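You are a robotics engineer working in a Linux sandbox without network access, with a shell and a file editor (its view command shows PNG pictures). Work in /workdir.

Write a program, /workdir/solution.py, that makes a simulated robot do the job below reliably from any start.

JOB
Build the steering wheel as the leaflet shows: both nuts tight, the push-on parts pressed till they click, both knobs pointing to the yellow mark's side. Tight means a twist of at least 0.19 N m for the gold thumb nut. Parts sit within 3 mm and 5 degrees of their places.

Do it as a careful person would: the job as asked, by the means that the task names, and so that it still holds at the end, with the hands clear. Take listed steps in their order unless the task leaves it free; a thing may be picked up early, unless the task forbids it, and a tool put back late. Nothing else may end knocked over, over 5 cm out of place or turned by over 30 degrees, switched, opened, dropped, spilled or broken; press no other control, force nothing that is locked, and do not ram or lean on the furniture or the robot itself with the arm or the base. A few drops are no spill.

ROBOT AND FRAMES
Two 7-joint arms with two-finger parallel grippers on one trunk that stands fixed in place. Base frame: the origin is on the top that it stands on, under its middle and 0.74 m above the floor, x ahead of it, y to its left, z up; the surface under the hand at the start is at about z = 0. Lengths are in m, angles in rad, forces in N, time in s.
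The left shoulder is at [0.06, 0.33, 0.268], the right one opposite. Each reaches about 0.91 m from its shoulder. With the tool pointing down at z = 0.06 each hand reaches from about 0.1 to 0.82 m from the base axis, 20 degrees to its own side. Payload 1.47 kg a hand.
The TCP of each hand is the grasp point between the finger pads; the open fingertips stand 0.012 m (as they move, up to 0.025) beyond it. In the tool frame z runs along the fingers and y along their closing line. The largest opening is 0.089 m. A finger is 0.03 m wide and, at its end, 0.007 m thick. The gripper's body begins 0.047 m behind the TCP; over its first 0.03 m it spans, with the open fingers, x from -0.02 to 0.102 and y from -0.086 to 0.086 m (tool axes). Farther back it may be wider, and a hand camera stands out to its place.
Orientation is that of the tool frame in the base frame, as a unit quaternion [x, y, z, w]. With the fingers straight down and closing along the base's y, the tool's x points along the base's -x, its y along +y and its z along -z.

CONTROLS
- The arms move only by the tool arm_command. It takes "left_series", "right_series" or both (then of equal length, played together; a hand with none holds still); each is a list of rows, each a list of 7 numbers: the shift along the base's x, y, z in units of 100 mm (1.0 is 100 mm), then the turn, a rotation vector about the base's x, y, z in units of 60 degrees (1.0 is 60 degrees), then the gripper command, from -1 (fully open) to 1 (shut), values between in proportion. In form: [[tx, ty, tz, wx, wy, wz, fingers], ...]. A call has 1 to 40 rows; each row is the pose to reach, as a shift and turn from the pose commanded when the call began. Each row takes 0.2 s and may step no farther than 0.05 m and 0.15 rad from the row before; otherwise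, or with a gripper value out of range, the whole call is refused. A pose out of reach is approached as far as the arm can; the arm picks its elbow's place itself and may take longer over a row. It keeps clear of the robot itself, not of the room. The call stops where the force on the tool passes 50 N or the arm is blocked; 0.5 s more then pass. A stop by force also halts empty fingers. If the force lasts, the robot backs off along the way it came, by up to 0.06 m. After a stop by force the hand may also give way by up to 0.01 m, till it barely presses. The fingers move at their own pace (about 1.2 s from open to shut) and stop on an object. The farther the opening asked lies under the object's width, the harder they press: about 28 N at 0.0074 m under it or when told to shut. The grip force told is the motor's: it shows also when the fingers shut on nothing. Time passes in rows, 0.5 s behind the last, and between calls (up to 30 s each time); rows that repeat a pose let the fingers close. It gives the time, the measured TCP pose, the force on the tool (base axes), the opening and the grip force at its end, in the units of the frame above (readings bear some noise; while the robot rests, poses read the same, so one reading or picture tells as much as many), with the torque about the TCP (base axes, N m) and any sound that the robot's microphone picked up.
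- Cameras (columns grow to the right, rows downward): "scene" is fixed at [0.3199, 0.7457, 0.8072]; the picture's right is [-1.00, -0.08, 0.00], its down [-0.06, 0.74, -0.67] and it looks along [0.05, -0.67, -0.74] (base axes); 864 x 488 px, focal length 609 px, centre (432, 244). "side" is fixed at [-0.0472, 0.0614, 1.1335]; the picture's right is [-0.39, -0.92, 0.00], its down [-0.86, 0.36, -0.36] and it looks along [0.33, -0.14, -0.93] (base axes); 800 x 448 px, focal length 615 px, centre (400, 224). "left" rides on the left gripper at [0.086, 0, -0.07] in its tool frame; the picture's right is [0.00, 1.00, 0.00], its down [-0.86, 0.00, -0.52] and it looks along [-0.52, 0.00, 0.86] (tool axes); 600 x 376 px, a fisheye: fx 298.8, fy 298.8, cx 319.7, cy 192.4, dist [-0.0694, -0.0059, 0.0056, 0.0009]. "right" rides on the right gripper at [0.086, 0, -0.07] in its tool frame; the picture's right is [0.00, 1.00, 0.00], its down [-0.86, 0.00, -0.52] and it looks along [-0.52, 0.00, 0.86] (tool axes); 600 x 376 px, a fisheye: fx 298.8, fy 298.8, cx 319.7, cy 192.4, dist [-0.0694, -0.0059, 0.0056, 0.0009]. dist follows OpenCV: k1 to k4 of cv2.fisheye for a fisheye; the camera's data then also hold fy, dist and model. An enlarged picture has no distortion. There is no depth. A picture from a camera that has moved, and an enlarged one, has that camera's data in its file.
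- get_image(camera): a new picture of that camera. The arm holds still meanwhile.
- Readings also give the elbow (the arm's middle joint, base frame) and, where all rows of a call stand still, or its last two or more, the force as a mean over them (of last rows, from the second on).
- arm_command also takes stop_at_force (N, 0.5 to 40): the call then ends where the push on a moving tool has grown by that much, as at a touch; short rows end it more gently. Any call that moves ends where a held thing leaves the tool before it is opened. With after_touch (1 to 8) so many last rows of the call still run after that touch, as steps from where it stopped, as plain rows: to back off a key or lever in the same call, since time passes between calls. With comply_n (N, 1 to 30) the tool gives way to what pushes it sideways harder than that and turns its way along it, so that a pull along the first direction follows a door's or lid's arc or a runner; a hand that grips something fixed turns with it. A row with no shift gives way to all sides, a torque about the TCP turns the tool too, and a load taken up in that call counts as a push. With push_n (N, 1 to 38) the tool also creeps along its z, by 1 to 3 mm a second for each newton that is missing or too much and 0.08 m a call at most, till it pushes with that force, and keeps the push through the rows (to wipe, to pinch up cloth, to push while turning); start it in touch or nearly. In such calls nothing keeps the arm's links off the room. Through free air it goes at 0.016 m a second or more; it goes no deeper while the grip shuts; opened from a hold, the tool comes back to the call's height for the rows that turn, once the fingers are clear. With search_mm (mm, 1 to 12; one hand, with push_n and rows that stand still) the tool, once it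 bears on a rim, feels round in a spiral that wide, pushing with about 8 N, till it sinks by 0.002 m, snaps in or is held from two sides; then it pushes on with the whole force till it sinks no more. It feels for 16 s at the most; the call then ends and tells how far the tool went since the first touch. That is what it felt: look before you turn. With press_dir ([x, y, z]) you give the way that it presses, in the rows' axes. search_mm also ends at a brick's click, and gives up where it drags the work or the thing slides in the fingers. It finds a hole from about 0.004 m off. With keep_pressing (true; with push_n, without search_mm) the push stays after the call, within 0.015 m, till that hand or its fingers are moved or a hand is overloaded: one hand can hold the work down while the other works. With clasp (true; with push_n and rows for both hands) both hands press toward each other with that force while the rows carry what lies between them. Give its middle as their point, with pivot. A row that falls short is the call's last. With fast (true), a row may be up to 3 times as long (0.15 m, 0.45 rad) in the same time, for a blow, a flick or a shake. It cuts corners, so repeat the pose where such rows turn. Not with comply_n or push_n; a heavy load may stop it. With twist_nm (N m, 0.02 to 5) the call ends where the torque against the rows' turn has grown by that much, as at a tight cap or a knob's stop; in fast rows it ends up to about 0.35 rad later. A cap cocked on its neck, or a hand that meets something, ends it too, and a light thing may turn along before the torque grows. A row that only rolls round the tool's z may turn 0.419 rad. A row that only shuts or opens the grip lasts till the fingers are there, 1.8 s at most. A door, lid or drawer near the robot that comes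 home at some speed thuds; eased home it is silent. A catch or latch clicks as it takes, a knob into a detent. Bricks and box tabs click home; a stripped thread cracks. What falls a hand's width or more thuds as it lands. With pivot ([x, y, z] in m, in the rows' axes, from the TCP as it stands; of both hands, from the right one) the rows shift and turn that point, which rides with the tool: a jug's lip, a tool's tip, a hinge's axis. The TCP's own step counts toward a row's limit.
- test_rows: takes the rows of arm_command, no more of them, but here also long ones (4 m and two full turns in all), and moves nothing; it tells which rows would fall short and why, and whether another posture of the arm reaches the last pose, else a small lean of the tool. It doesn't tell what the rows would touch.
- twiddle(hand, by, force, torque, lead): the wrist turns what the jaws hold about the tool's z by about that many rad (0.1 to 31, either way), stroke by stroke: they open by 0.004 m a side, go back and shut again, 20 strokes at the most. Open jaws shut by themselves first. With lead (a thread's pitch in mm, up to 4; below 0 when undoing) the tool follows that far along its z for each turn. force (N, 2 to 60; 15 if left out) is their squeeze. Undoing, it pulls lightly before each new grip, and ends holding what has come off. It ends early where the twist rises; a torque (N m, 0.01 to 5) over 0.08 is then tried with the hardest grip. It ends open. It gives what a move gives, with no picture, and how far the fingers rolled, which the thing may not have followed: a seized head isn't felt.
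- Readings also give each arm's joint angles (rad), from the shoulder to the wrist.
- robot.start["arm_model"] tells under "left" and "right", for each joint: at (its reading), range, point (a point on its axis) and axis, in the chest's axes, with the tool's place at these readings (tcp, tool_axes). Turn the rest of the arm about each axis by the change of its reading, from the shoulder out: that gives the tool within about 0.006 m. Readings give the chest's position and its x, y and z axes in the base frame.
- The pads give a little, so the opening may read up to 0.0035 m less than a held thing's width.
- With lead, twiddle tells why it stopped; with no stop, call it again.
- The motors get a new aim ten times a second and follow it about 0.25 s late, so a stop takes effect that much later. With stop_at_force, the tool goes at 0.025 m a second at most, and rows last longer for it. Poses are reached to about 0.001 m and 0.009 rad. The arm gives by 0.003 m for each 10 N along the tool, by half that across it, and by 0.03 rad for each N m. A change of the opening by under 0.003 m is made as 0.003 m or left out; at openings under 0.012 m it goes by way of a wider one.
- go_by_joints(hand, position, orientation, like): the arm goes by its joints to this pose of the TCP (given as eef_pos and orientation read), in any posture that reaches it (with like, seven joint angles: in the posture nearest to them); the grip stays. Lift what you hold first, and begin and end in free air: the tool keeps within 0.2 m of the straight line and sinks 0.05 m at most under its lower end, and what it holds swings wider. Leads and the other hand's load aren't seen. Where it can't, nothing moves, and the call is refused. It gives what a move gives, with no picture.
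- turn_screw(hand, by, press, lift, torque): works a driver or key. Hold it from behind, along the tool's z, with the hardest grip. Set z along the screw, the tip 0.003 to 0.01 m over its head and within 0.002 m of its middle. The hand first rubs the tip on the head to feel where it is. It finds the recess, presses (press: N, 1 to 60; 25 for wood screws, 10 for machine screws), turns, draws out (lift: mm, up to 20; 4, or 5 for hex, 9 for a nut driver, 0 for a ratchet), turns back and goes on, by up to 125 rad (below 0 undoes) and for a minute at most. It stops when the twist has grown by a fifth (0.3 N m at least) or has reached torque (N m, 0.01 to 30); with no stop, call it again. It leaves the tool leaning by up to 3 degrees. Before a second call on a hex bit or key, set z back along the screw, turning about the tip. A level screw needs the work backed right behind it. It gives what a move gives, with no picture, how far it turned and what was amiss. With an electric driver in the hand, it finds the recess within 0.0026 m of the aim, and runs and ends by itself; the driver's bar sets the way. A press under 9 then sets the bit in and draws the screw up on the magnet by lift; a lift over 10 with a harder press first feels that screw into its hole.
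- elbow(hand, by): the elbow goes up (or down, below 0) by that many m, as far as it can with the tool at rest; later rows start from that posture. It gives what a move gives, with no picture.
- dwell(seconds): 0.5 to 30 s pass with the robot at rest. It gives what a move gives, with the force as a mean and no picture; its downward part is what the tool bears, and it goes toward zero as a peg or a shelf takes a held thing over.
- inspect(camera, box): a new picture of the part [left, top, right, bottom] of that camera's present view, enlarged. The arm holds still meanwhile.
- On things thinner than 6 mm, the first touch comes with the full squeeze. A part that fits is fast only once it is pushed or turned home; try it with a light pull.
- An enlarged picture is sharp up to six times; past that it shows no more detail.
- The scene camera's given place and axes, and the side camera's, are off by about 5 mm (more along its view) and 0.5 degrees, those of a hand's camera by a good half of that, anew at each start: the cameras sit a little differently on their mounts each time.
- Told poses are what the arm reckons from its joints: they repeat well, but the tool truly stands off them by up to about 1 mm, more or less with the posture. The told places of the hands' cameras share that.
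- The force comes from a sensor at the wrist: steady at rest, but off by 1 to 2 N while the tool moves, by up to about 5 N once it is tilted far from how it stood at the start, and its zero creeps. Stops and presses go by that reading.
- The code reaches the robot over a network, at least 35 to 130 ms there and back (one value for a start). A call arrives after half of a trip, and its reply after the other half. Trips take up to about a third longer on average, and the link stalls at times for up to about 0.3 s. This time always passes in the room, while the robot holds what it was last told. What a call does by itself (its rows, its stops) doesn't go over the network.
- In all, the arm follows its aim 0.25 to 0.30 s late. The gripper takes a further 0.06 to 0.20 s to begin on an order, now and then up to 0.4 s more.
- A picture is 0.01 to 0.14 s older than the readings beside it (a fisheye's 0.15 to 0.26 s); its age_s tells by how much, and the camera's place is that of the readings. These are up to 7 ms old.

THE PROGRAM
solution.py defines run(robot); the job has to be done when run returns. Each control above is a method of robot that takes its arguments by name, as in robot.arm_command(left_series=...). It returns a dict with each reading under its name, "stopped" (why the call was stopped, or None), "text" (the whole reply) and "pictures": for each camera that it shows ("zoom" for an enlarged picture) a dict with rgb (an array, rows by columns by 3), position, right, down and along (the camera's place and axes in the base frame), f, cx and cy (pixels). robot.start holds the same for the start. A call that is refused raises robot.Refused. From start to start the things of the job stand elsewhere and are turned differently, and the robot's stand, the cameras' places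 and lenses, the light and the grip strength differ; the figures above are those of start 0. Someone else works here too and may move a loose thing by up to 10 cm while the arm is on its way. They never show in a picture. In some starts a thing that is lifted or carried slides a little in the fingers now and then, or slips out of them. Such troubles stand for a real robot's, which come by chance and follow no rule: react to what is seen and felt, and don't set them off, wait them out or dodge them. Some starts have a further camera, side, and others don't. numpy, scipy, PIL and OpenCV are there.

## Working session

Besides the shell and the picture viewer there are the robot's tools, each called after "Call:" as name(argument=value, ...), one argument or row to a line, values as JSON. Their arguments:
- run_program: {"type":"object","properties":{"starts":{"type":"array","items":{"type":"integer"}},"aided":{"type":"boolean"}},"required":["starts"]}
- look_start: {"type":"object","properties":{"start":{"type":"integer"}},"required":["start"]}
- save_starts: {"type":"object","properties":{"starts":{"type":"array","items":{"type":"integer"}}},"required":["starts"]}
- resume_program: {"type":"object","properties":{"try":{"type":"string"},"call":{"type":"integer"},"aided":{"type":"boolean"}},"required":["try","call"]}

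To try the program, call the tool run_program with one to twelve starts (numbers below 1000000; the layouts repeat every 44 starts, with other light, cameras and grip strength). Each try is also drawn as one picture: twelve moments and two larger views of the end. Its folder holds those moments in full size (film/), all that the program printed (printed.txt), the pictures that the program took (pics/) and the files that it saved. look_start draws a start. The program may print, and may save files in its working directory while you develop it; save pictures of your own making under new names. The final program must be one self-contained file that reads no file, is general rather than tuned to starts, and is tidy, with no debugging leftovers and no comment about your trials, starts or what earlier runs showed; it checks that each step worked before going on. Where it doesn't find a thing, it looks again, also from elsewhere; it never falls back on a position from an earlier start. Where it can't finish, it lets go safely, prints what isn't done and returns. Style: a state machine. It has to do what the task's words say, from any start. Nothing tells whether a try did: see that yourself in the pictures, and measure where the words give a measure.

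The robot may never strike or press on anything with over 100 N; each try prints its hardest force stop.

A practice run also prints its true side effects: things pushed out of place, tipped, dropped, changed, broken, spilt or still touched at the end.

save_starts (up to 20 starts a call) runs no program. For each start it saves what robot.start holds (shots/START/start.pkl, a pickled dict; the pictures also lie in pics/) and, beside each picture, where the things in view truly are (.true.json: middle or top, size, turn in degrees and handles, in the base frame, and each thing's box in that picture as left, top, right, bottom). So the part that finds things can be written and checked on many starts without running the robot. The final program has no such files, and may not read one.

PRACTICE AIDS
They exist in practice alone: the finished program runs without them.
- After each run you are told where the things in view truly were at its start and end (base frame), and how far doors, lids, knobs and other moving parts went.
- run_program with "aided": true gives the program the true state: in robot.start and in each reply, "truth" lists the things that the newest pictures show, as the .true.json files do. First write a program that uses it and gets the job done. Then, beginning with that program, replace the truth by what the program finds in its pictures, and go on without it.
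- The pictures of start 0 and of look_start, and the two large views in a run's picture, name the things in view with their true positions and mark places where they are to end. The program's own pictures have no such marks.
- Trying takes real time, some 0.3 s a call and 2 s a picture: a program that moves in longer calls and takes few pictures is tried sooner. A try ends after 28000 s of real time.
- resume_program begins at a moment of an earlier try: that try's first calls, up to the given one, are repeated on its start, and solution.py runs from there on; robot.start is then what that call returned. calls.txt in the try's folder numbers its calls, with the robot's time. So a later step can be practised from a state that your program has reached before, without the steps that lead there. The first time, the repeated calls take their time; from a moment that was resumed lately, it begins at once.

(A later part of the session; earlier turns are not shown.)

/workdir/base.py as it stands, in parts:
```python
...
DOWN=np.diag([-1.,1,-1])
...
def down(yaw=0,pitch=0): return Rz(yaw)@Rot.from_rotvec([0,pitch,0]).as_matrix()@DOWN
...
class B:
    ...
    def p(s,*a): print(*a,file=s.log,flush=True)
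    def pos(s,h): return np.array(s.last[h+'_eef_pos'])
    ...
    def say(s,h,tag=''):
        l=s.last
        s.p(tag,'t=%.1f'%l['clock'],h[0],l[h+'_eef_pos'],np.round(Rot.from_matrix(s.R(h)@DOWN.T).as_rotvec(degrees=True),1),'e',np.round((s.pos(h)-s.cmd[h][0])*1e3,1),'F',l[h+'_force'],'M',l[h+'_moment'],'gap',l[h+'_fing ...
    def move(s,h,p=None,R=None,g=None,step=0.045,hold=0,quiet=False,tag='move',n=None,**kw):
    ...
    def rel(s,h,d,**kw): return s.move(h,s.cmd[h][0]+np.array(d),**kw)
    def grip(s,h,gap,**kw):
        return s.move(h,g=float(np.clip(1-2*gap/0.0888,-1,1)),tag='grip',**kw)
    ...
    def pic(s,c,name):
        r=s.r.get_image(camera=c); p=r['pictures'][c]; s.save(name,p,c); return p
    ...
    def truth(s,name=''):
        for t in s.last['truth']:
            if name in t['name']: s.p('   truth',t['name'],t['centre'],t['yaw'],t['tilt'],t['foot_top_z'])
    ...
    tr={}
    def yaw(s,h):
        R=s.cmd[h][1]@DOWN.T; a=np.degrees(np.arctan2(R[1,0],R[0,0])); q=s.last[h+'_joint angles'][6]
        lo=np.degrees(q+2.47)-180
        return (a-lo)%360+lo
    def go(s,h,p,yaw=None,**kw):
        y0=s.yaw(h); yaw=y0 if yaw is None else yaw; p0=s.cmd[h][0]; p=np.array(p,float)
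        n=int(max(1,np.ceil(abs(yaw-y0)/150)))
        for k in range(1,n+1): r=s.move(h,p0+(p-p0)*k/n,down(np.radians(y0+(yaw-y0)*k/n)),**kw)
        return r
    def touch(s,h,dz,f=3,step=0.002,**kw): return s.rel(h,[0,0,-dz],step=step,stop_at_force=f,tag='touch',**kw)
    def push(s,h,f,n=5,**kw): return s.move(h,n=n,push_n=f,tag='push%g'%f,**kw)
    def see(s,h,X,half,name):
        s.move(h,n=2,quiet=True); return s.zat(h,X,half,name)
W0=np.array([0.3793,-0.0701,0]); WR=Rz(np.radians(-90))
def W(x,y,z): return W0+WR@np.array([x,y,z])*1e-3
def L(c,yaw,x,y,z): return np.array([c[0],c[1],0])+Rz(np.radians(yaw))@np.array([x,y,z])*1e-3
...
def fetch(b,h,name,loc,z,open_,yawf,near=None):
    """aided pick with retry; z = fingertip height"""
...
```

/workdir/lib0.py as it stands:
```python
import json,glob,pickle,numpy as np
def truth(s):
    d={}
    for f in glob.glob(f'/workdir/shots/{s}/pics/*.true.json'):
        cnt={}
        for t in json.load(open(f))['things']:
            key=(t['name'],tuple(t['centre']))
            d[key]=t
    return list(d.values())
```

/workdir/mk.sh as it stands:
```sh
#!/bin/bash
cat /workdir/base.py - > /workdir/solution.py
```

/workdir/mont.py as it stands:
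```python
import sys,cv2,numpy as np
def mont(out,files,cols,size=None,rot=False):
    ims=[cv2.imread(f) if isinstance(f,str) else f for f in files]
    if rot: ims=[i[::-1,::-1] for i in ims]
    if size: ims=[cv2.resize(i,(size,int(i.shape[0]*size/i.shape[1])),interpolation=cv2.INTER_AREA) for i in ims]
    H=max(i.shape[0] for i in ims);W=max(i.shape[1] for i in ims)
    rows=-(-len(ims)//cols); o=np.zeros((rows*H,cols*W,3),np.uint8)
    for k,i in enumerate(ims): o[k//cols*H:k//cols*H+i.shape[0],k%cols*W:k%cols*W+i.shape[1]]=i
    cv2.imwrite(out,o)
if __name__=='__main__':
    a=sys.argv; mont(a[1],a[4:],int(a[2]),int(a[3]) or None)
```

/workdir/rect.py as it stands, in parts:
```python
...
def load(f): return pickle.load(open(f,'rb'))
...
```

```bash
cd /workdir && d=$(ls -d runs/* | tail -1); cat $d/log.txt | cut -c1-330; python3 mont.py v/a.png 4 400 $d/[ab]?.png; tail -1 $d/calls.txt
```

```text
push10 t=233.9 l [0.4197, -0.0699, 0.0877] [-0.1 -0.9  0. ] e [-3.6  0.2 -6.8] F [0.3, 0.3, 0.7] M [0.02, -0.01, 0.0] gap 0.0559 27.6 q7 -1.766 the left tool went since the first touch: [-0.0042, 0.0007, -0.0066] stopped in row 5 (left hand): it sank and bears again, or is held from two sides; the commanded pose is now the measu
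   truth shift light bar [0.421, -0.07, 0.063] 90.0 0 [0.053, 0.073]
push15 t=236.7 l [0.42, -0.0704, 0.0875] [ 0.  -1.1  0.1] e [ 0.3 -0.5 -0.2] F [-4.4, 7.2, 14.6] M [0.17, -0.06, 0.07] gap 0.0559 27.6 q7 -1.758
   truth shift light bar [0.421, -0.071, 0.063] 90.0 1 [0.053, 0.073]
push20 t=239.4 l [0.4199, -0.0705, 0.0873] [ 0.  -1.3  0.1] e [-0.1 -0.1 -0.2] F [-5.6, 9.5, 18.8] M [0.18, -0.07, 0.06] gap 0.0559 27.4 q7 -1.756
   truth shift light bar [0.421, -0.071, 0.063] 90.0 1 [0.053, 0.073]
push30 t=242.1 l [0.42, -0.0705, 0.0872] [ 0.  -1.5  0.1] e [ 0.1  0.  -0.1] F [-8.4, 14.7, 29.3] M [0.24, -0.08, 0.05] gap 0.0559 27.9 q7 -1.752
   truth shift light bar [0.421, -0.071, 0.063] 90.0 1 [0.053, 0.073]
grip t=244.8 l [0.42, -0.0705, 0.0871] [ 0.  -1.5  0.1] e [ 0.   0.  -0.1] F [0.2, 0.0, 0.1] M [0.03, 0.03, 0.01] gap 0.0699 0.0 q7 -1.752
move t=246.0 l [0.4196, -0.0699, 0.133] [ 0.  -0.8  0. ] e [ -0.4   0.6 -14.2] F [0.2, 0.4, -0.4] M [-0.03, 0.01, 0.01] gap 0.0699 0.0 q7 -1.798
   truth shift light bar [0.421, -0.071, 0.063] 90.0 0 [0.053, 0.073]
touch t=254.4 l [0.1874, 0.2292, 0.0623] [ 0.5  0.  99.1] e [ 1.9 -0.4  8.1] F [0.2, 0.3, 0.0] M [-0.01, 0.03, 0.02] gap 0.0699 0.0 q7 0.101 left hand out of reach, approached as far as the arm can: row 3 (row 3: joint 2, 4 at its end (1 is at the shoulder); short by 0.005 m and 0.0 rad)
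grip t=256.2 l [0.1874, 0.2292, 0.0623] [ 0.5  0.  99.1] e [0. 0. 0.] F [0.1, 0.4, 0.0] M [-0.04, 0.01, 0.02] gap 0.0 22.5 q7 0.101
touch t=264.1 l [0.187, 0.2291, 0.0628] [ 0.3  0.  99.1] e [ 1.3 -1.2  9.1] F [0.3, 0.3, 0.2] M [-0.02, 0.04, 0.01] gap 0.0699 0.1 q7 0.098 left hand out of reach, approached as far as the arm can: row 3 (row 3: joint 2, 4 at its end (1 is at the shoulder); short by 0.005 m and 0.0 rad)
grip t=265.9 l [0.187, 0.2291, 0.0627] [ 0.3  0.  99.1] e [ 0.   0.  -0.1] F [0.5, 0.2, 0.3] M [-0.01, 0.07, 0.02] gap 0.0 22.2 q7 0.098
touch t=274.1 l [0.1875, 0.2293, 0.0591] [ 0.8  0.3 99.1] e [ 1.6 -1.   7.8] F [0.0, 0.2, 0.2] M [-0.01, -0.01, 0.01] gap 0.0699 0.1 q7 0.086 left hand out of reach, approached as far as the arm can: row 3 (row 3: joint 2, 4 at its end (1 is at the shoulder); short by 0.005 m and 0.0 rad)
grip t=275.9 l [0.1877, 0.2291, 0.059] [ 0.9 -0.1 98.8] e [ 0.2 -0.2 -0.1] F [-0.1, 0.2, 0.2] M [-0.01, -0.02, 0.01] gap 0.0 22.8 q7 0.093
204 278.1 s arm_command
```

View /workdir/v/a.png

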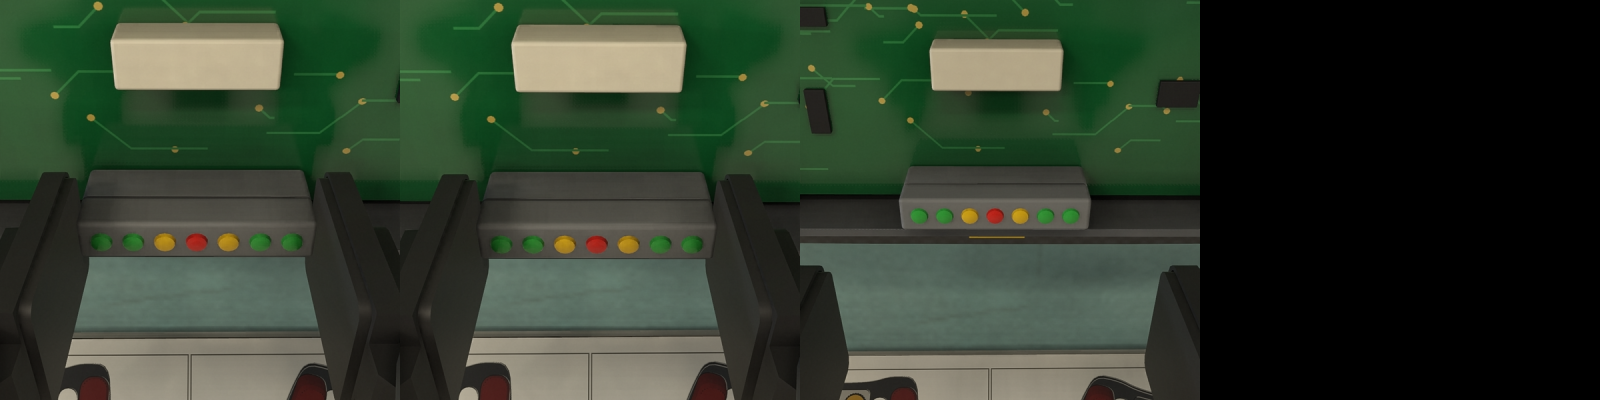

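```bash
cd /workdir && grep -c heard runs/016_start0/log.txt; sed -n 162,180p runs/016_start0/calls.txt | tr '\n' ';'; ./mk.sh <<'E'
def run(robot):
    b=B(robot); h='left'
    b.grip(h,0); b.go(h,W(0,42,105),0); b.touch(h,0.012); 
    for f in(5,10,15,20,25,30):
        b.push(h,f)
    b.rel(h,[0,0,0.04]); b.see(h,W(0,44,60),100,'a2'); b.truth('bar'); b.truth('board')
    b.go(h,[0.4,0.45,0.3],0); h='right'; b.go(h,[0.3,-0.1,0.2],0); b.go(h,[0.25,0.2,0.2],-81)
    d,z=fetch(b,h,'display',(0,0),13,0.07,lambda y:y-90)
    b.go(h,W(0,12,z+90),-180); b.go(h,W(0,12,z+65),-180); b.see(h,b.pos(h)-[0,0,.035],130,'a3'); b.truth('disp')
    b.touch(h,0.015); b.see(h,b.pos(h)-[0,0,.035],130,'a4'); b.truth('disp')
E
```

```text
0
162 233.9 s arm_command;163 234.9 s arm_command;164 235.0 s inspect;165 236.7 s arm_command;166 237.7 s arm_command;167 237.7 s inspect;168 239.4 s arm_command;169 240.4 s arm_command;170 240.4 s inspect;171 242.1 s arm_command;172 243.1 s arm_command;173 243.1 s inspect;174 244.8 s arm_command;175 246.0 s arm_command;176 247.0 s arm_command;177 247.0 s inspect;178 247.1 s get_image;179 248.0 s arm_command;180 248.8 s arm_command;
```

Call:
resume_program(
  try="016_start0",
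  call=176,
  aided=true,
)

```text
start 0: the program crashed; ended at 323 s after 57 calls; force stops 0; side effects: none; picture: runs/017_start0/film.png
truly, at the start (base frame, m): green circuit board middle [0.413, 0.314, 0.006], turned 72.0 degrees; aluminium face plate middle [0.402, -0.335, 0.008], turned -35.0 degrees; dash display middle [0.185, 0.231, 0.01], turned 9.0 degrees; shift light bar middle [0.482, -0.043, 0.006], turned 89.0 degrees; gold thumb nut middle [0.298, 0.093, 0.008], turned 76.0 degrees; gold thumb nut middle [0.24, -0.334, 0.008], turned 11.0 degrees; orange knob middle [0.209, -0.484, 0.009], turned -69.0 degrees; purple knob middle [0.215, 0.16, 0.009], turned -30.0 degrees; red button cap middle [0.164, -0.377, 0.007], turned 44.0 degrees; yellow button cap middle [0.375, -0.485, 0.007], turned 113.0 degrees; green button cap middle [0.271, -0.13, 0.007], turned 101.0 degrees; blue button cap middle [0.232, -0.116, 0.007], turned -101.0 degrees; red hand grip middle [0.57, 0.22, 0.01], turned 123.0 degrees; red hand grip middle [0.593, -0.371, 0.01], turned 0.0 degrees; carbon wheel plate middle [0.381, -0.07, 0.044], turned -90.0 degrees; leaflet middle [0.652, -0.074, 0.133], turned -89.0 degrees
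truly, at the end (base frame, m): green circuit board middle [0.378, -0.071, 0.056], turned -90.0 degrees; aluminium face plate middle [0.402, -0.335, 0.008], turned -35.0 degrees; dash display middle [0.185, 0.231, 0.01], turned 9.0 degrees; shift light bar middle [0.422, -0.072, 0.062], turned 90.0 degrees; gold thumb nut middle [0.298, 0.093, 0.008], turned 76.0 degrees; gold thumb nut middle [0.24, -0.334, 0.008], turned 11.0 degrees; orange knob middle [0.209, -0.484, 0.009], turned -69.0 degrees; purple knob middle [0.215, 0.16, 0.009], turned -30.0 degrees; red button cap middle [0.164, -0.377, 0.007], turned 44.0 degrees; yellow button cap middle [0.375, -0.485, 0.007], turned 113.0 degrees; green button cap middle [0.271, -0.13, 0.007], turned 101.0 degrees; blue button cap middle [0.232, -0.116, 0.007], turned -101.0 degrees; red hand grip middle [0.57, 0.22, 0.01], turned 123.0 degrees; red hand grip middle [0.593, -0.371, 0.01], turned 0.0 degrees; carbon wheel plate middle [0.382, -0.07, 0.044], turned -90.0 degrees
Traceback (most recent call last):
  File "solution.py", line 112, in run
    d,z=fetch(b,h,'display',(0,0),13,0.07,lambda y:y-90)
    ^^^
TypeError: cannot unpack non-iterable NoneType object
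```

```bash
cd /workdir && d=$(ls -d runs/* | tail -1); cat $d/log.txt | cut -c1-330; python3 mont.py v/a.png 4 400 $d/[ab]?.png; tail -1 $d/calls.txt
```

```text
grip t=248.8 l [0.4198, -0.07, 0.133] [ 0.  -0.8  0. ] e [ 0.   0.1 -0.1] F [0.1, 0.5, -0.1] M [-0.04, 0.01, 0.01] gap 0.0 22.3 q7 -1.798
move t=249.6 l [0.4218, -0.0708, 0.1054] [-0.1  0.2  0. ] e [ 0.5 -0.7  0.4] F [0.2, 0.0, -0.1] M [0.01, 0.02, 0.01] gap 0.0 22.7 q7 -1.794
touch t=251.4 l [0.4217, -0.0706, 0.0972] [-0.1  0.2  0. ] e [ 0.4 -0.5  4.2] F [0.1, 0.2, 1.1] M [0.01, 0.03, 0.01] gap 0.0 22.6 q7 -1.785 stopped in row 6 (left hand): the force on the tool changed by as much as was asked; the commanded pose now lies on the row's line, as far along as the tool got
push5 t=253.0 l [0.4221, -0.0707, 0.0971] [-0.2  0.1  0. ] e [ 0.4 -0.1 -0.1] F [0.1, -0.2, 4.1] M [-0.01, 0.05, 0.01] gap 0.0 21.5 q7 -1.785
push10 t=254.6 l [0.4221, -0.0711, 0.0969] [-0.2  0.   0.1] e [ 0.  -0.4 -0.2] F [-0.1, 2.0, 9.7] M [0.07, 0.05, 0.01] gap 0.0 21.6 q7 -1.782
push15 t=256.2 l [0.4222, -0.0712, 0.0958] [-0.2 -0.1  0. ] e [ 0.1 -0.1 -1.1] F [-1.6, 4.2, 15.7] M [0.18, 0.09, 0.01] gap 0.0 22.1 q7 -1.78 heard: snap
push20 t=257.9 l [0.4223, -0.0715, 0.0958] [-0.1 -0.1  0. ] e [ 0.1 -0.3  0. ] F [-2.3, 6.5, 19.6] M [0.21, 0.15, -0.04] gap 0.0 22.6 q7 -1.78
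push25 t=259.5 l [0.4227, -0.0718, 0.0956] [-0.1 -0.1 -0.2] e [ 0.4 -0.3 -0.2] F [-3.7, 9.1, 25.6] M [0.27, 0.14, -0.12] gap 0.0 21.8 q7 -1.782
push30 t=261.1 l [0.4229, -0.0719, 0.0956] [-0.2 -0.2 -0.3] e [ 0.2 -0.1  0. ] F [-4.8, 10.2, 31.0] M [0.3, 0.21, -0.14] gap 0.0 21.2 q7 -1.784
move t=261.9 l [0.4218, -0.0692, 0.1196] [-0.1  0.1  0.1] e [ -1.1   2.7 -16. ] F [0.0, 0.3, -0.5] M [-0.01, -0.01, 0.02] gap 0.0 23.1 q7 -1.798
   truth shift light bar [0.422, -0.072, 0.062] 90.0 0 [0.052, 0.072]
   truth green circuit board [0.378, -0.071, 0.056] -90.0 0 [0.05, 0.062]
move t=266.2 l [0.3995, 0.4502, 0.3016] [-0.1 -0.1  0. ] e [-0.5  0.2  1.6] F [-0.3, 0.3, 0.2] M [0.0, -0.05, 0.01] gap 0.0 22.8 q7 -2.679
move t=268.4 r [0.2992, -0.0997, 0.1997] [-0.3  0.1  0. ] e [-0.8  0.3 -0.3] F [-0.1, -0.1, -0.5] M [0.02, 0.0, 0.01] gap 0.0888 0.1 q7 -2.11
move t=271.2 r [0.2497, 0.2002, 0.1999] [  0.1  -0.1 -81. ] e [-0.3  0.2 -0.1] F [-0.5, -0.1, 0.0] M [0.01, -0.06, 0.01] gap 0.0888 0.0 q7 -0.59
touch t=291.6 r [0.1916, 0.2274, 0.0633] [-0.1 -0.1 52.7] e [ 0.  -0.4  0.1] F [-0.4, -0.2, -0.5] M [0.04, -0.05, 0.01] gap 0.0699 0.0 q7 3.047
grip t=293.5 r [0.1914, 0.2274, 0.0633] [-0.1 -0.1 52.7] e [-0.2 -0.4  0.1] F [0.0, -0.3, -0.1] M [0.05, 0.01, 0.01] gap 0.0 22.8 q7 3.047
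touch t=305.5 r [0.1916, 0.2277, 0.1157] [-0.2 -0.1 52.7] e [ 0.7  0.3 -0.3] F [-0.1, -0.4, 0.0] M [0.06, -0.01, 0.01] gap 0.0699 0.1 q7 3.051
grip t=307.3 r [0.1914, 0.2278, 0.1165] [-0.1 -0.1 52.7] e [0.5 0.4 0.5] F [-0.4, -0.3, -0.1] M [0.05, -0.04, 0.01] gap 0.0 22.2 q7 3.051
touch t=319.1 r [0.191, 0.2279, 0.1166] [-0.2 -0.1 52.7] e [-0.3  0.4 -0.6] F [-0.2, -0.4, 0.0] M [0.06, -0.02, 0.0] gap 0.0705 0.1 q7 3.056
grip t=320.9 r [0.1908, 0.228, 0.1175] [-0.2 -0.1 52.7] e [-0.5  0.5  0.3] F [-0.2, -0.5, 0.0] M [0.09, -0.01, 0.0] gap 0.0 20.6 q7 3.056
233 323.0 s arm_command
```

```bash
cd /workdir && python3 - <<'E'
from lib0 import *
np.set_printoptions(suppress=True,precision=3,linewidth=200)
for s in range(34):
    T=truth(s); w=[t for t in T if 'wheel' in t['name']][0]; lf=[t for t in T if 'leaflet' in t['name']]
    out=[]
    for t in T:
        if t['name'] in('leaflet',) or 'wheel' in t['name']: continue
        c=np.array(t['centre'][:2]); d=min(np.linalg.norm(c-[0.06,0.33]),np.linalg.norm(c-[0.06,-0.33]))
        if d<0.175: out.append(f"{t['name'].split()[0][:4]}{t['name'].split()[-1][:3]}{c[0]:.2f},{c[1]:.2f} d{d*1e3:.0f}")
    print(s,len(T),w['centre'][:2],w['yaw'],'|',' ; '.join(out))
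st=pickle.load(open('shots/0/start.pkl','rb'))
import pprint; pprint.pprint(st['arm_model']['left'],width=200)
print([k for k in st])
E
```

```text
0 16 [0.381, -0.07] -90.0 | dashdis0.18,0.23 d159 ; redcap0.16,-0.38 d114
1 16 [0.381, -0.07] -90.0 | orankno0.17,-0.26 d131
2 16 [0.381, -0.02] -90.0 | redcap0.14,-0.20 d147
3 16 [0.381, -0.07] -90.0 | goldnut0.19,-0.26 d152 ; greecap0.07,-0.42 d94
4 16 [0.331, -0.07] -90.0 | goldnut0.14,-0.25 d110
5 15 [0.381, 0.08] -90.0 | 
6 16 [0.382, 0.03] -90.0 | redgri0.23,0.34 d165
7 16 [0.39, -0.133] -45.0 | redgri0.07,0.18 d147
8 16 [0.381, -0.07] -90.0 | 
9 16 [0.331, 0.13] -90.0 | dashdis0.17,0.30 d113
10 16 [0.381, -0.02] -90.0 | dashdis0.13,0.22 d128 ; greecap0.20,-0.26 d160
11 16 [0.381, 0.13] -90.0 | 
12 16 [0.381, 0.03] -90.0 | purpkno0.22,0.32 d156
13 16 [0.381, 0.08] -90.0 | 
14 16 [0.381, -0.07] -90.0 | greecap0.07,-0.20 d127
15 16 [0.381, 0.13] -90.0 | 
16 16 [0.381, -0.07] -90.0 | orankno0.22,-0.28 d166
17 16 [0.382, 0.03] -90.0 | goldnut0.20,0.33 d139
18 16 [0.381, -0.07] -90.0 | yellcap0.17,-0.29 d120
19 16 [0.381, -0.02] -90.0 | shifbar0.16,0.28 d114 ; goldnut0.18,-0.20 d175
20 16 [0.381, 0.03] -90.0 | 
21 16 [0.332, 0.08] -90.0 | redgri0.18,0.31 d124
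22 16 [0.381, -0.07] -90.0 | 
23 16 [0.381, -0.07] -90.0 | redcap0.12,-0.25 d103 ; bluecap0.20,-0.27 d151
24 16 [0.382, 0.03] -90.0 | 
25 16 [0.381, 0.03] -90.0 | dashdis0.17,0.29 d115
26 16 [0.381, -0.07] -90.0 | 
27 16 [0.331, -0.07] -90.0 | greecap0.17,-0.30 d117
28 16 [0.381, -0.17] -90.0 | goldnut0.15,-0.36 d94
29 16 [0.331, -0.12] -90.0 | dashdis0.20,0.22 d173 ; redcap0.15,-0.29 d100
30 16 [0.331, -0.02] -90.0 | goldnut0.13,0.19 d159 ; bluecap0.22,-0.36 d163
31 16 [0.331, -0.02] -90.0 | shifbar0.17,0.27 d128
32 16 [0.331, -0.12] -90.0 | goldnut0.16,-0.20 d158 ; redcap0.15,-0.26 d116
33 16 [0.382, 0.08] -90.0 | 
{'at': [0.85905, -0.29548, -0.19827, 1.91532, -0.05777, 1.51652, -2.46964],
 'axis': [[0.0, 0.0, -1.0], [0.7573, 0.6531, 0.0], [0.1902, -0.2206, -0.9566], [0.6193, 0.7831, -0.0574], [-0.7812, 0.6219, 0.0544], [0.6228, 0.7824, 0.0003], [0.0, -0.0003, 1.0]],
 'point': [[0.06, 0.33, 0.0], [0.06, 0.33, 0.0], [0.0043, 0.3946, 0.2803], [0.0443, 0.3641, 0.2953], [0.3179, 0.152, 0.354], [0.3179, 0.152, 0.354], [0.3774, 0.1047, 0.257]],
 'range': [[-3.05433, 3.05433], [-2.02458, 2.05949], [-3.05433, 3.05433], [-0.05236, 3.15905], [-3.05433, 3.05433], [-1.65806, 3.10669], [-3.05433, 3.05433]],
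 'slides': [False, False, False, False, False, False, False],
 'tcp': [0.3774, 0.1047, 0.1072],
 'tool_axes': [[-1.0, 0.0003, 0.0], [0.0003, 1.0, 0.0003], [0.0, 0.0003, -1.0]]}
['stopped', 'text', 'clock', 'left_eef_pos', 'left_orientation', 'left_force', 'left_moment', 'left_finger_gap', 'left_gripper_force', 'left_joint angles', 'left_elbow', 'right_eef_pos', 'right_orientation', 'right_force', 'right_moment', 'right_finger_gap', 'right_gripper_force', 'right_joint angles', 'right_elbow', 'chest position', 'chest axes', 'pictures', 'arm_model']
```

```bash
cd /workdir && python3 mont.py v/a.png 3 600 shots/{3,7,9,10,21,23,25,28,31}/pics/000_scene.png
```

```text
(no output)
```

View /workdir/v/a.png

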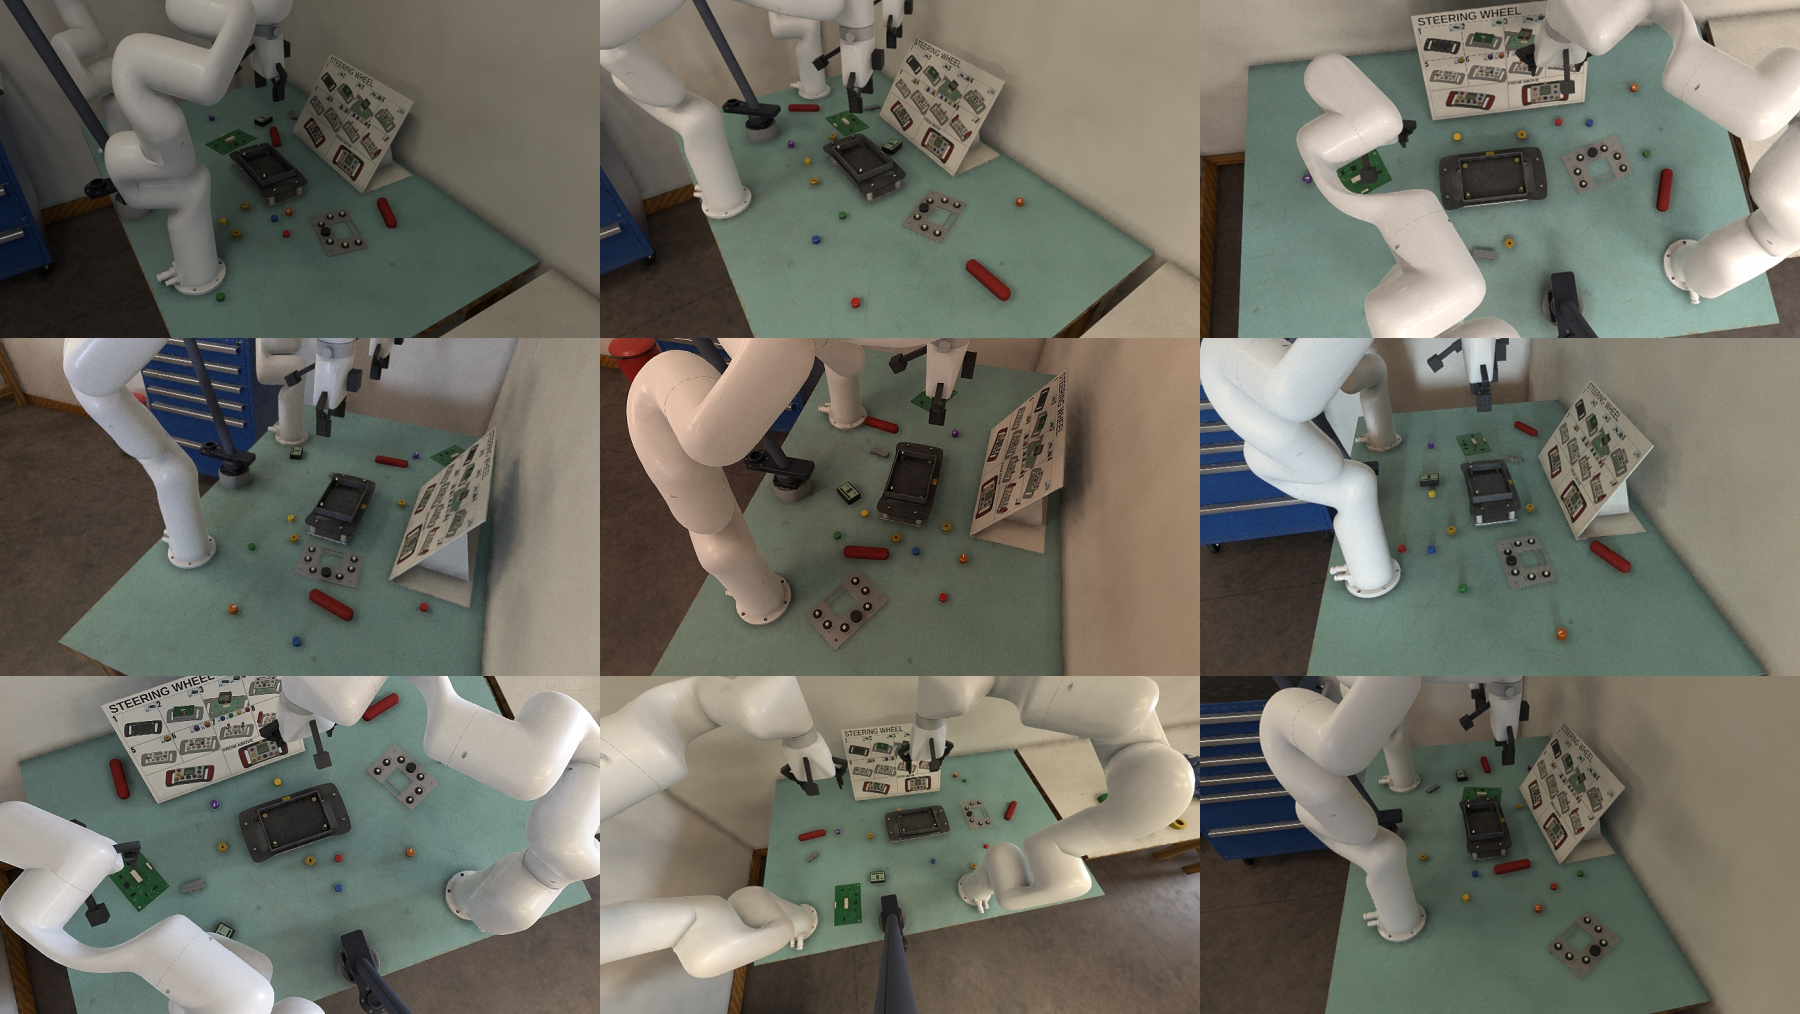

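```bash
cd /workdir && python3 - <<'E'
s=open('base.py').read()
i=s.index("    def yaw(s,h):"); j=s.index("    def touch(")
s=s[:i]+'''    def yaw(s,h):
        y=s.cmd[h][1][:,1]; return np.degrees(np.arctan2(-y[0],y[1]))
    def go(s,h,p,yaw=None,**kw):
        y0=s.yaw(h); yaw=y0 if yaw is None else yaw; p0,R0=s.cmd[h]; p=np.array(p,float)
        d=(yaw-y0+180)%360-180
        if abs(d)>20:
            for d in(d,d-np.sign(d)*360):
                rows=[[*((p-p0)*10*k/8),*(Rot.from_matrix(down(np.radians(y0+d*k/8))@R0.T).as_rotvec()/(np.pi/3)),s.g[h]] for k in range(1,9)]
                t=s.r.test_rows(**{h+'_series':[[float(x) for x in r] for r in rows]})['text']
                if 'every row' in t: break
                s.p('test',d,t[:300])
        n=int(max(1,np.ceil(abs(d)/150)))
        for k in range(1,n+1): r=s.move(h,p0+(p-p0)*k/n,down(np.radians(y0+d*k/n)),**kw)
        return r
'''+s[j:]
open('base.py','w').write(s)
E
sed -n 177,196p runs/017_start0/calls.txt | tr '\n' ';'; ./mk.sh <<'E'
def run(robot):
    b=B(robot); h='right'
    d,z=fetch(b,h,'display',(0,0),13,0.07,lambda y:y-90)
    b.go(h,W(0,12,z+90),-180); b.go(h,W(0,11,z+66),-180); b.see(h,b.pos(h)-[0,0,.035],130,'a3'); b.truth('disp')
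    b.touch(h,0.015); b.see(h,b.pos(h)-[0,0,.035],130,'a4'); b.truth('disp')
    b.push(h,10,search_mm=3); b.see(h,b.pos(h)-[0,0,.035],130,'a5'); b.truth('disp')
    for f in(15,20,25,30):
        r=b.push(h,f)
        if 'snap' in r['text']: break
    b.p(r['text']); b.p(list(r))
    b.see(h,b.pos(h)-[0,0,.035],130,'a6'); b.truth('disp')
    b.grip(h,0.07); b.rel(h,[0,0,0.06]); b.see(h,W(0,12,60),150,'a7'); b.truth('disp'); b.truth('board')
    d,z=fetch(b,h,'face',(0,-33),3.5,0.04,lambda y:y+180)
    b.go(h,W(0,-33,z+100),90); b.go(h,W(0,-33,z+80),90); b.see(h,b.pos(h)-[0,0,.03],188,'b0'); b.truth('face')
    b.touch(h,0.02); b.see(h,b.pos(h)-[0,0,.03],188,'b1'); b.truth('face')
E
```

```text
177 248.8 s arm_command;178 249.6 s arm_command;179 251.4 s arm_command;180 253.0 s arm_command;181 254.6 s arm_command;182 256.2 s arm_command;183 257.9 s arm_command;184 259.5 s arm_command;185 261.1 s arm_command;186 261.9 s arm_command;187 262.9 s arm_command;188 262.9 s inspect;189 266.2 s arm_command;190 268.4 s arm_command;191 271.2 s arm_command;192 271.3 s get_image;193 272.1 s arm_command;194 273.4 s arm_command;195 277.0 s arm_command;196 280.6 s arm_command;
```

Call:
resume_program(
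  try="017_start0",
  call=191,
  aided=true,
)

```text
start 0: the program ran to its end; ended at 340 s after 49 calls; force stops 0; side effects: sw face is still touched; picture: runs/018_start0/film.png
truly, at the start (base frame, m): green circuit board middle [0.413, 0.314, 0.006], turned 72.0 degrees; aluminium face plate middle [0.402, -0.335, 0.008], turned -35.0 degrees; dash display middle [0.185, 0.231, 0.01], turned 9.0 degrees; shift light bar middle [0.482, -0.043, 0.006], turned 89.0 degrees; gold thumb nut middle [0.298, 0.093, 0.008], turned 76.0 degrees; gold thumb nut middle [0.24, -0.334, 0.008], turned 11.0 degrees; orange knob middle [0.209, -0.484, 0.009], turned -69.0 degrees; purple knob middle [0.215, 0.16, 0.009], turned -30.0 degrees; red button cap middle [0.164, -0.377, 0.007], turned 44.0 degrees; yellow button cap middle [0.375, -0.485, 0.007], turned 113.0 degrees; green button cap middle [0.271, -0.13, 0.007], turned 101.0 degrees; blue button cap middle [0.232, -0.116, 0.007], turned -101.0 degrees; red hand grip middle [0.57, 0.22, 0.01], turned 123.0 degrees; red hand grip middle [0.593, -0.371, 0.01], turned 0.0 degrees; carbon wheel plate middle [0.381, -0.07, 0.044], turned -90.0 degrees; leaflet middle [0.652, -0.074, 0.133], turned -89.0 degrees
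truly, at the end (base frame, m): green circuit board middle [0.378, -0.071, 0.056], turned -90.0 degrees; aluminium face plate middle [0.379, -0.071, 0.082], turned -91.0 degrees; dash display middle [0.22, 0.203, 0.01], turned 16.0 degrees; shift light bar middle [0.422, -0.071, 0.062], turned 90.0 degrees; gold thumb nut middle [0.298, 0.093, 0.008], turned 76.0 degrees; gold thumb nut middle [0.24, -0.334, 0.008], turned 11.0 degrees; orange knob middle [0.209, -0.484, 0.009], turned -69.0 degrees; purple knob middle [0.215, 0.16, 0.009], turned -30.0 degrees; red button cap middle [0.164, -0.377, 0.007], turned 44.0 degrees; yellow button cap middle [0.375, -0.485, 0.007], turned 113.0 degrees; green button cap middle [0.271, -0.13, 0.007], turned 101.0 degrees; blue button cap middle [0.232, -0.116, 0.007], turned -101.0 degrees; red hand grip middle [0.57, 0.22, 0.01], turned 123.0 degrees; red hand grip middle [0.593, -0.371, 0.01], turned 0.0 degrees; carbon wheel plate middle [0.381, -0.07, 0.044], turned -90.0 degrees; leaflet middle [0.652, -0.074, 0.133], turned -89.0 degrees
```

```bash
cd /workdir; d=$(ls -d runs/* | tail -1); cat $d/log.txt | cut -c1-400; python3 mont.py v/a.png 4 400 $d/[ab]?.png; tail -1 $d/calls.txt
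```

```text
touch t=277.0 r [0.1851, 0.2309, 0.0347] [ -0.1  -0.1 -80.8] e [ 0.1 -0.1  0.2] F [-0.2, -0.2, -0.1] M [0.03, -0.03, 0.0] gap 0.0699 0.0 q7 -0.532
grip t=279.0 r [0.1851, 0.2309, 0.0349] [ -0.1  -0.1 -80.8] e [ 0.1 -0.1  0.4] F [-0.3, 0.0, -0.1] M [0.01, -0.06, 0.01] gap 0.0581 27.0 q7 -0.532
move t=281.5 r [0.1858, 0.231, 0.1396] [ -0.1   0.  -80.9] e [0.8 0.  0.1] F [-0.4, -0.2, 0.0] M [0.04, -0.05, 0.0] gap 0.0448 1.0 q7 -0.49 heard: thud stopped in row 2 (right hand): the held thing left the tool; the commanded pose is now the measured one
move t=282.2 r [0.1898, 0.2251, 0.1396] [ -0.1  -0.1 -82.9] e [-201.5  295.2   15.1] F [-0.1, 0.4, -0.2] M [-0.05, 0.0, 0.0] gap 0.0 10.8 q7 -0.464 stopped in row 1 (right hand): the held thing left the tool; the commanded pose is now the measured one
move t=285.4 r [0.39, -0.0705, 0.1003] [ -0.2  -0.4 179.9] e [-0.3 -0.4 -0.2] F [-0.3, 0.0, -0.2] M [0.0, -0.03, 0.0] gap 0.0 18.1 q7 0.63
   truth dash display [0.22, 0.203, 0.01] 16.0 180 [0.0, 0.02]
touch t=288.8 r [0.3904, -0.0707, 0.0858] [   0.4    0.2 -179.9] e [ 0.1 -0.6  0.3] F [-0.1, -0.1, 0.0] M [0.02, 0.0, 0.02] gap 0.0 18.7 q7 0.593
   truth dash display [0.22, 0.203, 0.01] 16.0 180 [0.0, 0.02]
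push10 t=307.0 r [0.3913, -0.0711, 0.0851] [ -0.2  -0.2 178.9] e [ 1.  -1.  -0.4] F [0.1, 1.2, 5.9] M [0.07, 0.01, 0.0] gap 0.0 22.4 q7 0.611 the right tool went since the first touch: [0.0001, -0.0013, 0.0]
   truth dash display [0.22, 0.203, 0.01] 16.0 180 [0.0, 0.02]
push15 t=309.8 r [0.3914, -0.071, 0.0851] [  0.   -0.5 179.9] e [0.1 0.1 0. ] F [-3.0, -1.5, 15.8] M [-0.09, 0.17, -0.03] gap 0.0 22.2 q7 0.588
push20 t=311.4 r [0.3914, -0.071, 0.085] [  0.2  -0.5 179.9] e [ 0.   0.  -0.1] F [-4.6, -3.5, 20.9] M [-0.08, 0.28, -0.04] gap 0.0 21.8 q7 0.585
push25 t=313.0 r [0.3915, -0.0709, 0.085] [  0.4  -0.5 179.9] e [0.1 0.1 0. ] F [-5.8, -2.8, 22.9] M [-0.03, 0.31, -0.05] gap 0.0 21.6 q7 0.583
push30 t=314.6 r [0.3918, -0.0709, 0.085] [  0.5  -0.5 179.9] e [0.3 0.  0. ] F [-7.9, -4.3, 30.0] M [-0.11, 0.43, -0.02] gap 0.0 22.2 q7 0.578
clock: 314.6
left_eef_pos: [0.3996, 0.4489, 0.3005]
left_orientation: [0.0, 1.0, 0.001, 0.0]
left_force: [-0.4, 0.0, 0.1]
left_mean force: [-0.24, -0.03, 0.1]
left_moment: [0.03, -0.06, 0.01]
left_finger_gap: 0.0
left_gripper_force: 22.7
left_joint angles: [1.223, -1.105, -0.935, 2.149, -0.826, 1.772, -2.677]
left_elbow: [0.0148, 0.5769, 0.4271]
right_eef_pos: [0.3918, -0.0709, 0.085]
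right_orientation: [1.0, -0.001, -0.003, -0.003]
right_force: [-7.9, -4.3, 30.0]
right_mean force: [-7.82, -4.22, 29.18]
right_moment: [-0.11, 0.43, -0.02]
right_finger_gap: 0.0
right_gripper_force: 22.2
right_joint angles: [1.319, 0.098, -0.656, 2.409, 0.112, 0.658, 0.578]
right_elbow: [0.108, -0.27, 0.556]
right joints allow a turn about the tool's z of: [3.142, -3.665]
chest position: [-0.0002, 0.0, 0.268]
chest axes: [[1.0, 0.0, 0.0004], [0.0, 1.0, -0.0001], [-0.0004, 0.0001, 1.0]]
['stopped', 'text', 'clock', 'left_eef_pos', 'left_orientation', 'left_force', 'left_mean force', 'left_moment', 'left_finger_gap', 'left_gripper_force', 'left_joint angles', 'left_elbow', 'right_eef_pos', 'right_orientation', 'right_force', 'right_mean force', 'right_moment', 'right_finger_gap', 'right_gripper_force', 'right_joint angles', 'right_elbow', "right joints allow a turn about the tool'
   truth dash display [0.22, 0.203, 0.01] 16.0 180 [0.0, 0.02]
grip t=318.8 r [0.3906, -0.0718, 0.0848] [  0.9  -0.2 179.9] e [-1.2 -0.9 -0.2] F [-0.1, -0.3, -0.3] M [0.05, 0.01, 0.01] gap 0.0699 0.1 q7 0.583
move t=319.8 r [0.3906, -0.073, 0.1324] [  0.   -0.2 179.9] e [ -1.2  -2.1 -12.6] F [0.0, -0.3, 0.1] M [0.06, 0.0, 0.0] gap 0.0699 0.0 q7 0.686
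   truth dash display [0.22, 0.203, 0.01] 16.0 180 [0.0, 0.02]
   truth green circuit board [0.378, -0.07, 0.056] -90.0 0 [0.05, 0.062]
touch t=327.8 r [0.3827, -0.3614, 0.0282] [ -0.2   0.  145.2] e [-0.4  0.6  0.2] F [-0.2, -0.1, -0.1] M [0.02, -0.01, 0.01] gap 0.04 0.0 q7 0.609
grip t=329.0 r [0.3828, -0.3614, 0.0282] [ -0.2   0.2 145.2] e [-0.3  0.6  0.2] F [-0.1, -0.4, 0.0] M [-0.05, -0.06, 0.02] gap 0.0259 27.4 q7 0.609
move t=334.1 r [0.3459, -0.0698, 0.1283] [-0.3  0.1 90.2] e [-0.4  0.3  0.3] F [-0.3, -0.2, -1.5] M [0.02, 0.01, 0.01] gap 0.0259 27.5 q7 2.349
move t=335.8 r [0.3454, -0.0689, 0.1084] [-0.3  0.1 90.2] e [-0.9  1.2  0.4] F [-0.2, -0.2, -1.5] M [0.04, 0.01, 0.01] gap 0.0259 28.2 q7 2.34
   truth aluminium face plate [0.378, -0.072, 0.089] -91.0 0 [0.081, 0.097]
touch t=338.7 r [0.3463, -0.069, 0.101] [-0.1  0.  90.2] e [-0.   1.1 13. ] F [-0.3, -0.2, -0.8] M [0.1, 0.02, 0.0] gap 0.0259 28.0 q7 2.332 stopped in row 7 (right hand): the force on the tool changed by as much as was asked; the commanded pose now lies on the row's line, as far along as the tool got
   truth aluminium face plate [0.379, -0.071, 0.082] -91.0 1 [0.073, 0.091]
240 339.8 s inspect
```

View /workdir/v/a.png

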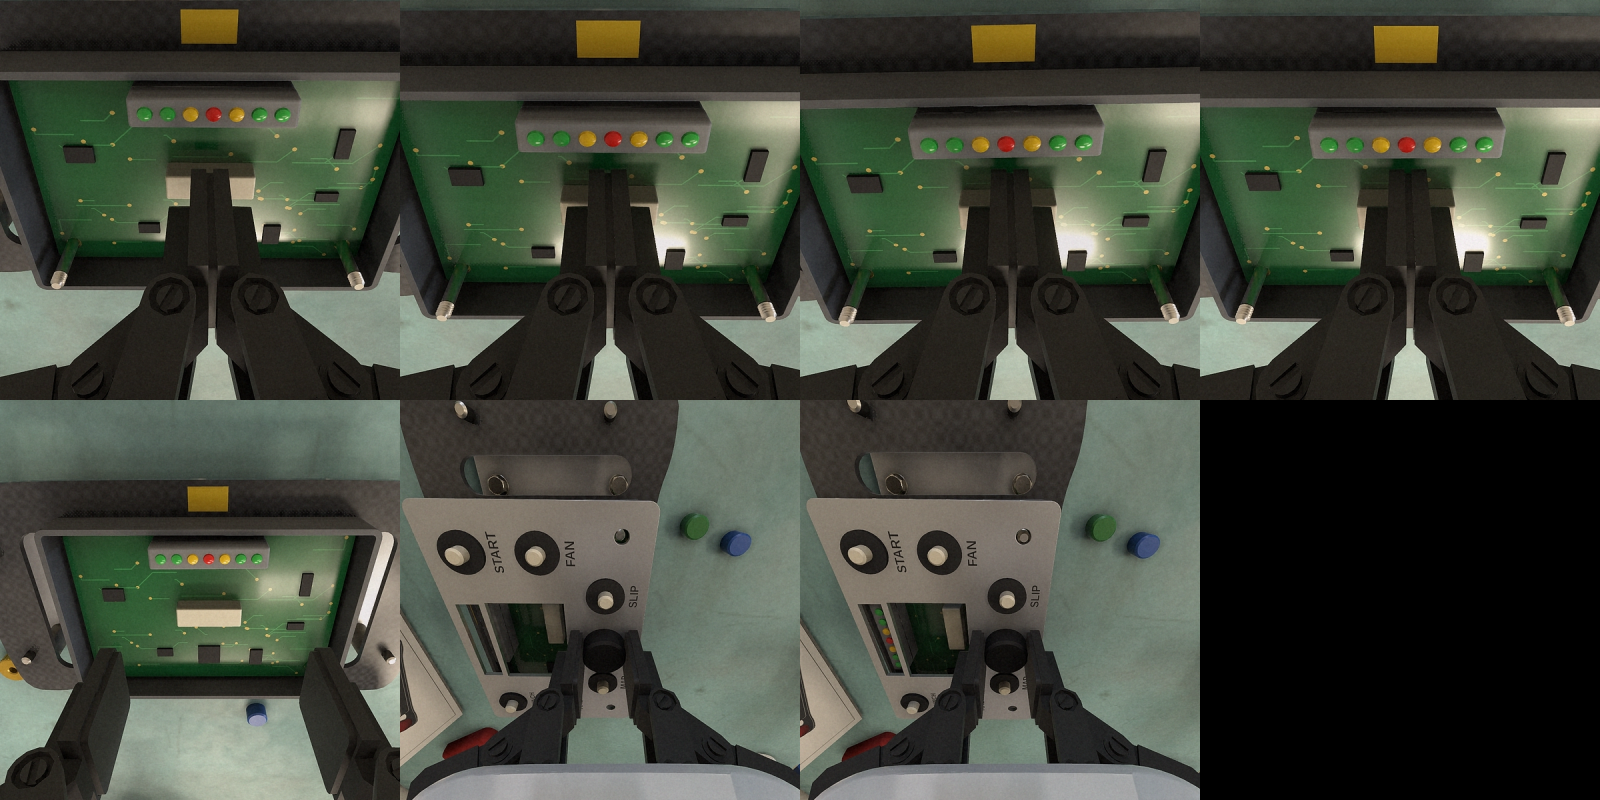

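```bash
cd /workdir && for d in runs/009* runs/01*; do echo $d $(stat -c %y $d/solution.py | cut -c12-19) $(stat -c %y $d/log.txt | cut -c12-19) $(stat -c %y $d/film.png | cut -c12-19) $(tail -1 $d/calls.txt); done; ls -la --time-style=full-iso runs/018_start0 | head -20
```

```text
runs/009_start0 16:25:35 16:26:55 00:00:00 25 35.2 s inspect
runs/010_start0 16:28:08 16:30:02 00:00:00 29 37.8 s inspect
runs/011_start0 16:33:40 16:35:56 00:00:00 34 46.8 s inspect
runs/012_start0 16:37:54 16:41:09 00:00:00 73 108.8 s arm_command
runs/013_start0 16:45:28 16:49:34 00:00:00 107 152.8 s arm_command
runs/014_start0 16:50:36 16:53:35 00:00:00 128 180.5 s arm_command
runs/015_start0 16:58:20 17:01:31 00:00:00 162 229.3 s inspect
runs/016_start0 17:02:54 17:07:26 00:00:00 204 278.1 s arm_command
runs/017_start0 17:10:44 17:15:53 00:00:00 233 323.0 s arm_command
runs/018_start0 17:18:19 17:23:42 00:00:00 240 339.8 s inspect
total 13884
drwxr-xr-x  4 agent agent    4096 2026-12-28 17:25:01.560667122 +0000 .
drwxr-xr-x 18 agent agent    4096 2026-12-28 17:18:19.724652436 +0000 ..
-rw-r--r--  1 agent agent 1078977 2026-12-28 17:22:48.175199202 +0000 _.pkl
-rw-r--r--  1 agent agent  486583 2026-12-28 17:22:48.168662247 +0000 _.png
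-rw-r--r--  1 agent agent 1083778 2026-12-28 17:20:09.575284485 +0000 a3.pkl
-rw-r--r--  1 agent agent  545289 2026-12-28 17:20:09.572656450 +0000 a3.png
-rw-r--r--  1 agent agent 1083778 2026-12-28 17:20:18.612656781 +0000 a4.pkl
-rw-r--r--  1 agent agent  541187 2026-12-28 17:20:18.608656781 +0000 a4.png
-rw-r--r--  1 agent agent 1083778 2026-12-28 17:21:52.769212134 +0000 a5.pkl
-rw-r--r--  1 agent agent  542809 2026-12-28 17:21:52.764660222 +0000 a5.png
-rw-r--r--  1 agent agent 1083778 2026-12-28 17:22:31.270828799 +0000 a6.pkl
-rw-r--r--  1 agent agent  543893 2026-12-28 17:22:31.268661629 +0000 a6.png
-rw-r--r--  1 agent agent 1083778 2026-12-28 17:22:47.301553214 +0000 a7.pkl
-rw-r--r--  1 agent agent  546452 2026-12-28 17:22:47.296662215 +0000 a7.png
-rw-r--r--  1 agent agent 1083778 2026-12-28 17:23:28.268166132 +0000 b0.pkl
-rw-r--r--  1 agent agent  561979 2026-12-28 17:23:28.264663712 +0000 b0.png
-rw-r--r--  1 agent agent 1083778 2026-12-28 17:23:42.510448483 +0000 b1.pkl
-rw-r--r--  1 agent agent  560539 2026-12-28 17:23:42.508664233 +0000 b1.png
-rw-r--r--  1 agent agent    5379 1970-01-01 00:00:00.000000000 +0000 calls.txt
```

```bash
cd /workdir && ./mk.sh <<'E'
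def both(b,L,Rr):
    ser={}; n=1
    for h,(p,R) in(('left',L),('right',Rr)):
        p0,R0=b.cmd[h]; ser[h]=(np.array(p)-p0,Rot.from_matrix(R@R0.T).as_rotvec()); b.cmd[h]=(np.array(p),R)
        n=int(max(n,np.ceil(np.linalg.norm(ser[h][0])/0.048),np.ceil(np.linalg.norm(ser[h][1])/0.145)))
    b.last=b.r.arm_command(**{h+'_series':[[float(x) for x in(*(d*10*k/n),*(w/(np.pi/3)*k/n),-1)] for k in list(range(1,n+1))+[n]] for h,(d,w) in ser.items()})
    for h in ser: b.say(h); b.p(b.last[h+'_elbow'],b.last[h+'_joint angles'],time.time())
def run(robot):
    b=B(robot); r=np.radians; b.p(time.time(),b.pos('left'),b.pos('right'))
    both(b,(b.pos('left')*[1,1,0]+[0,0,0.36],DOWN),(b.pos('right')*[1,1,0]+[0,0,0.36],DOWN))
    for k,(L,R) in enumerate([(((0.32,0.12,0.36),down(0,r(20))),((0.28,-0.50,0.36),down(0,r(20)))),
        (((0.52,0.30,0.36),down(0,r(15))),((0.55,-0.38,0.36),down(0,r(15)))),
        (((0.30,0.42,0.36),down(0,r(20))),((0.36,-0.14,0.36),down(0,r(20))))]):
        both(b,L,R)
        for c in b.r.start['pictures']: b.pic(c,f's{k}{c}')
    b.p(time.time())
E
```

```text
(no output)
```

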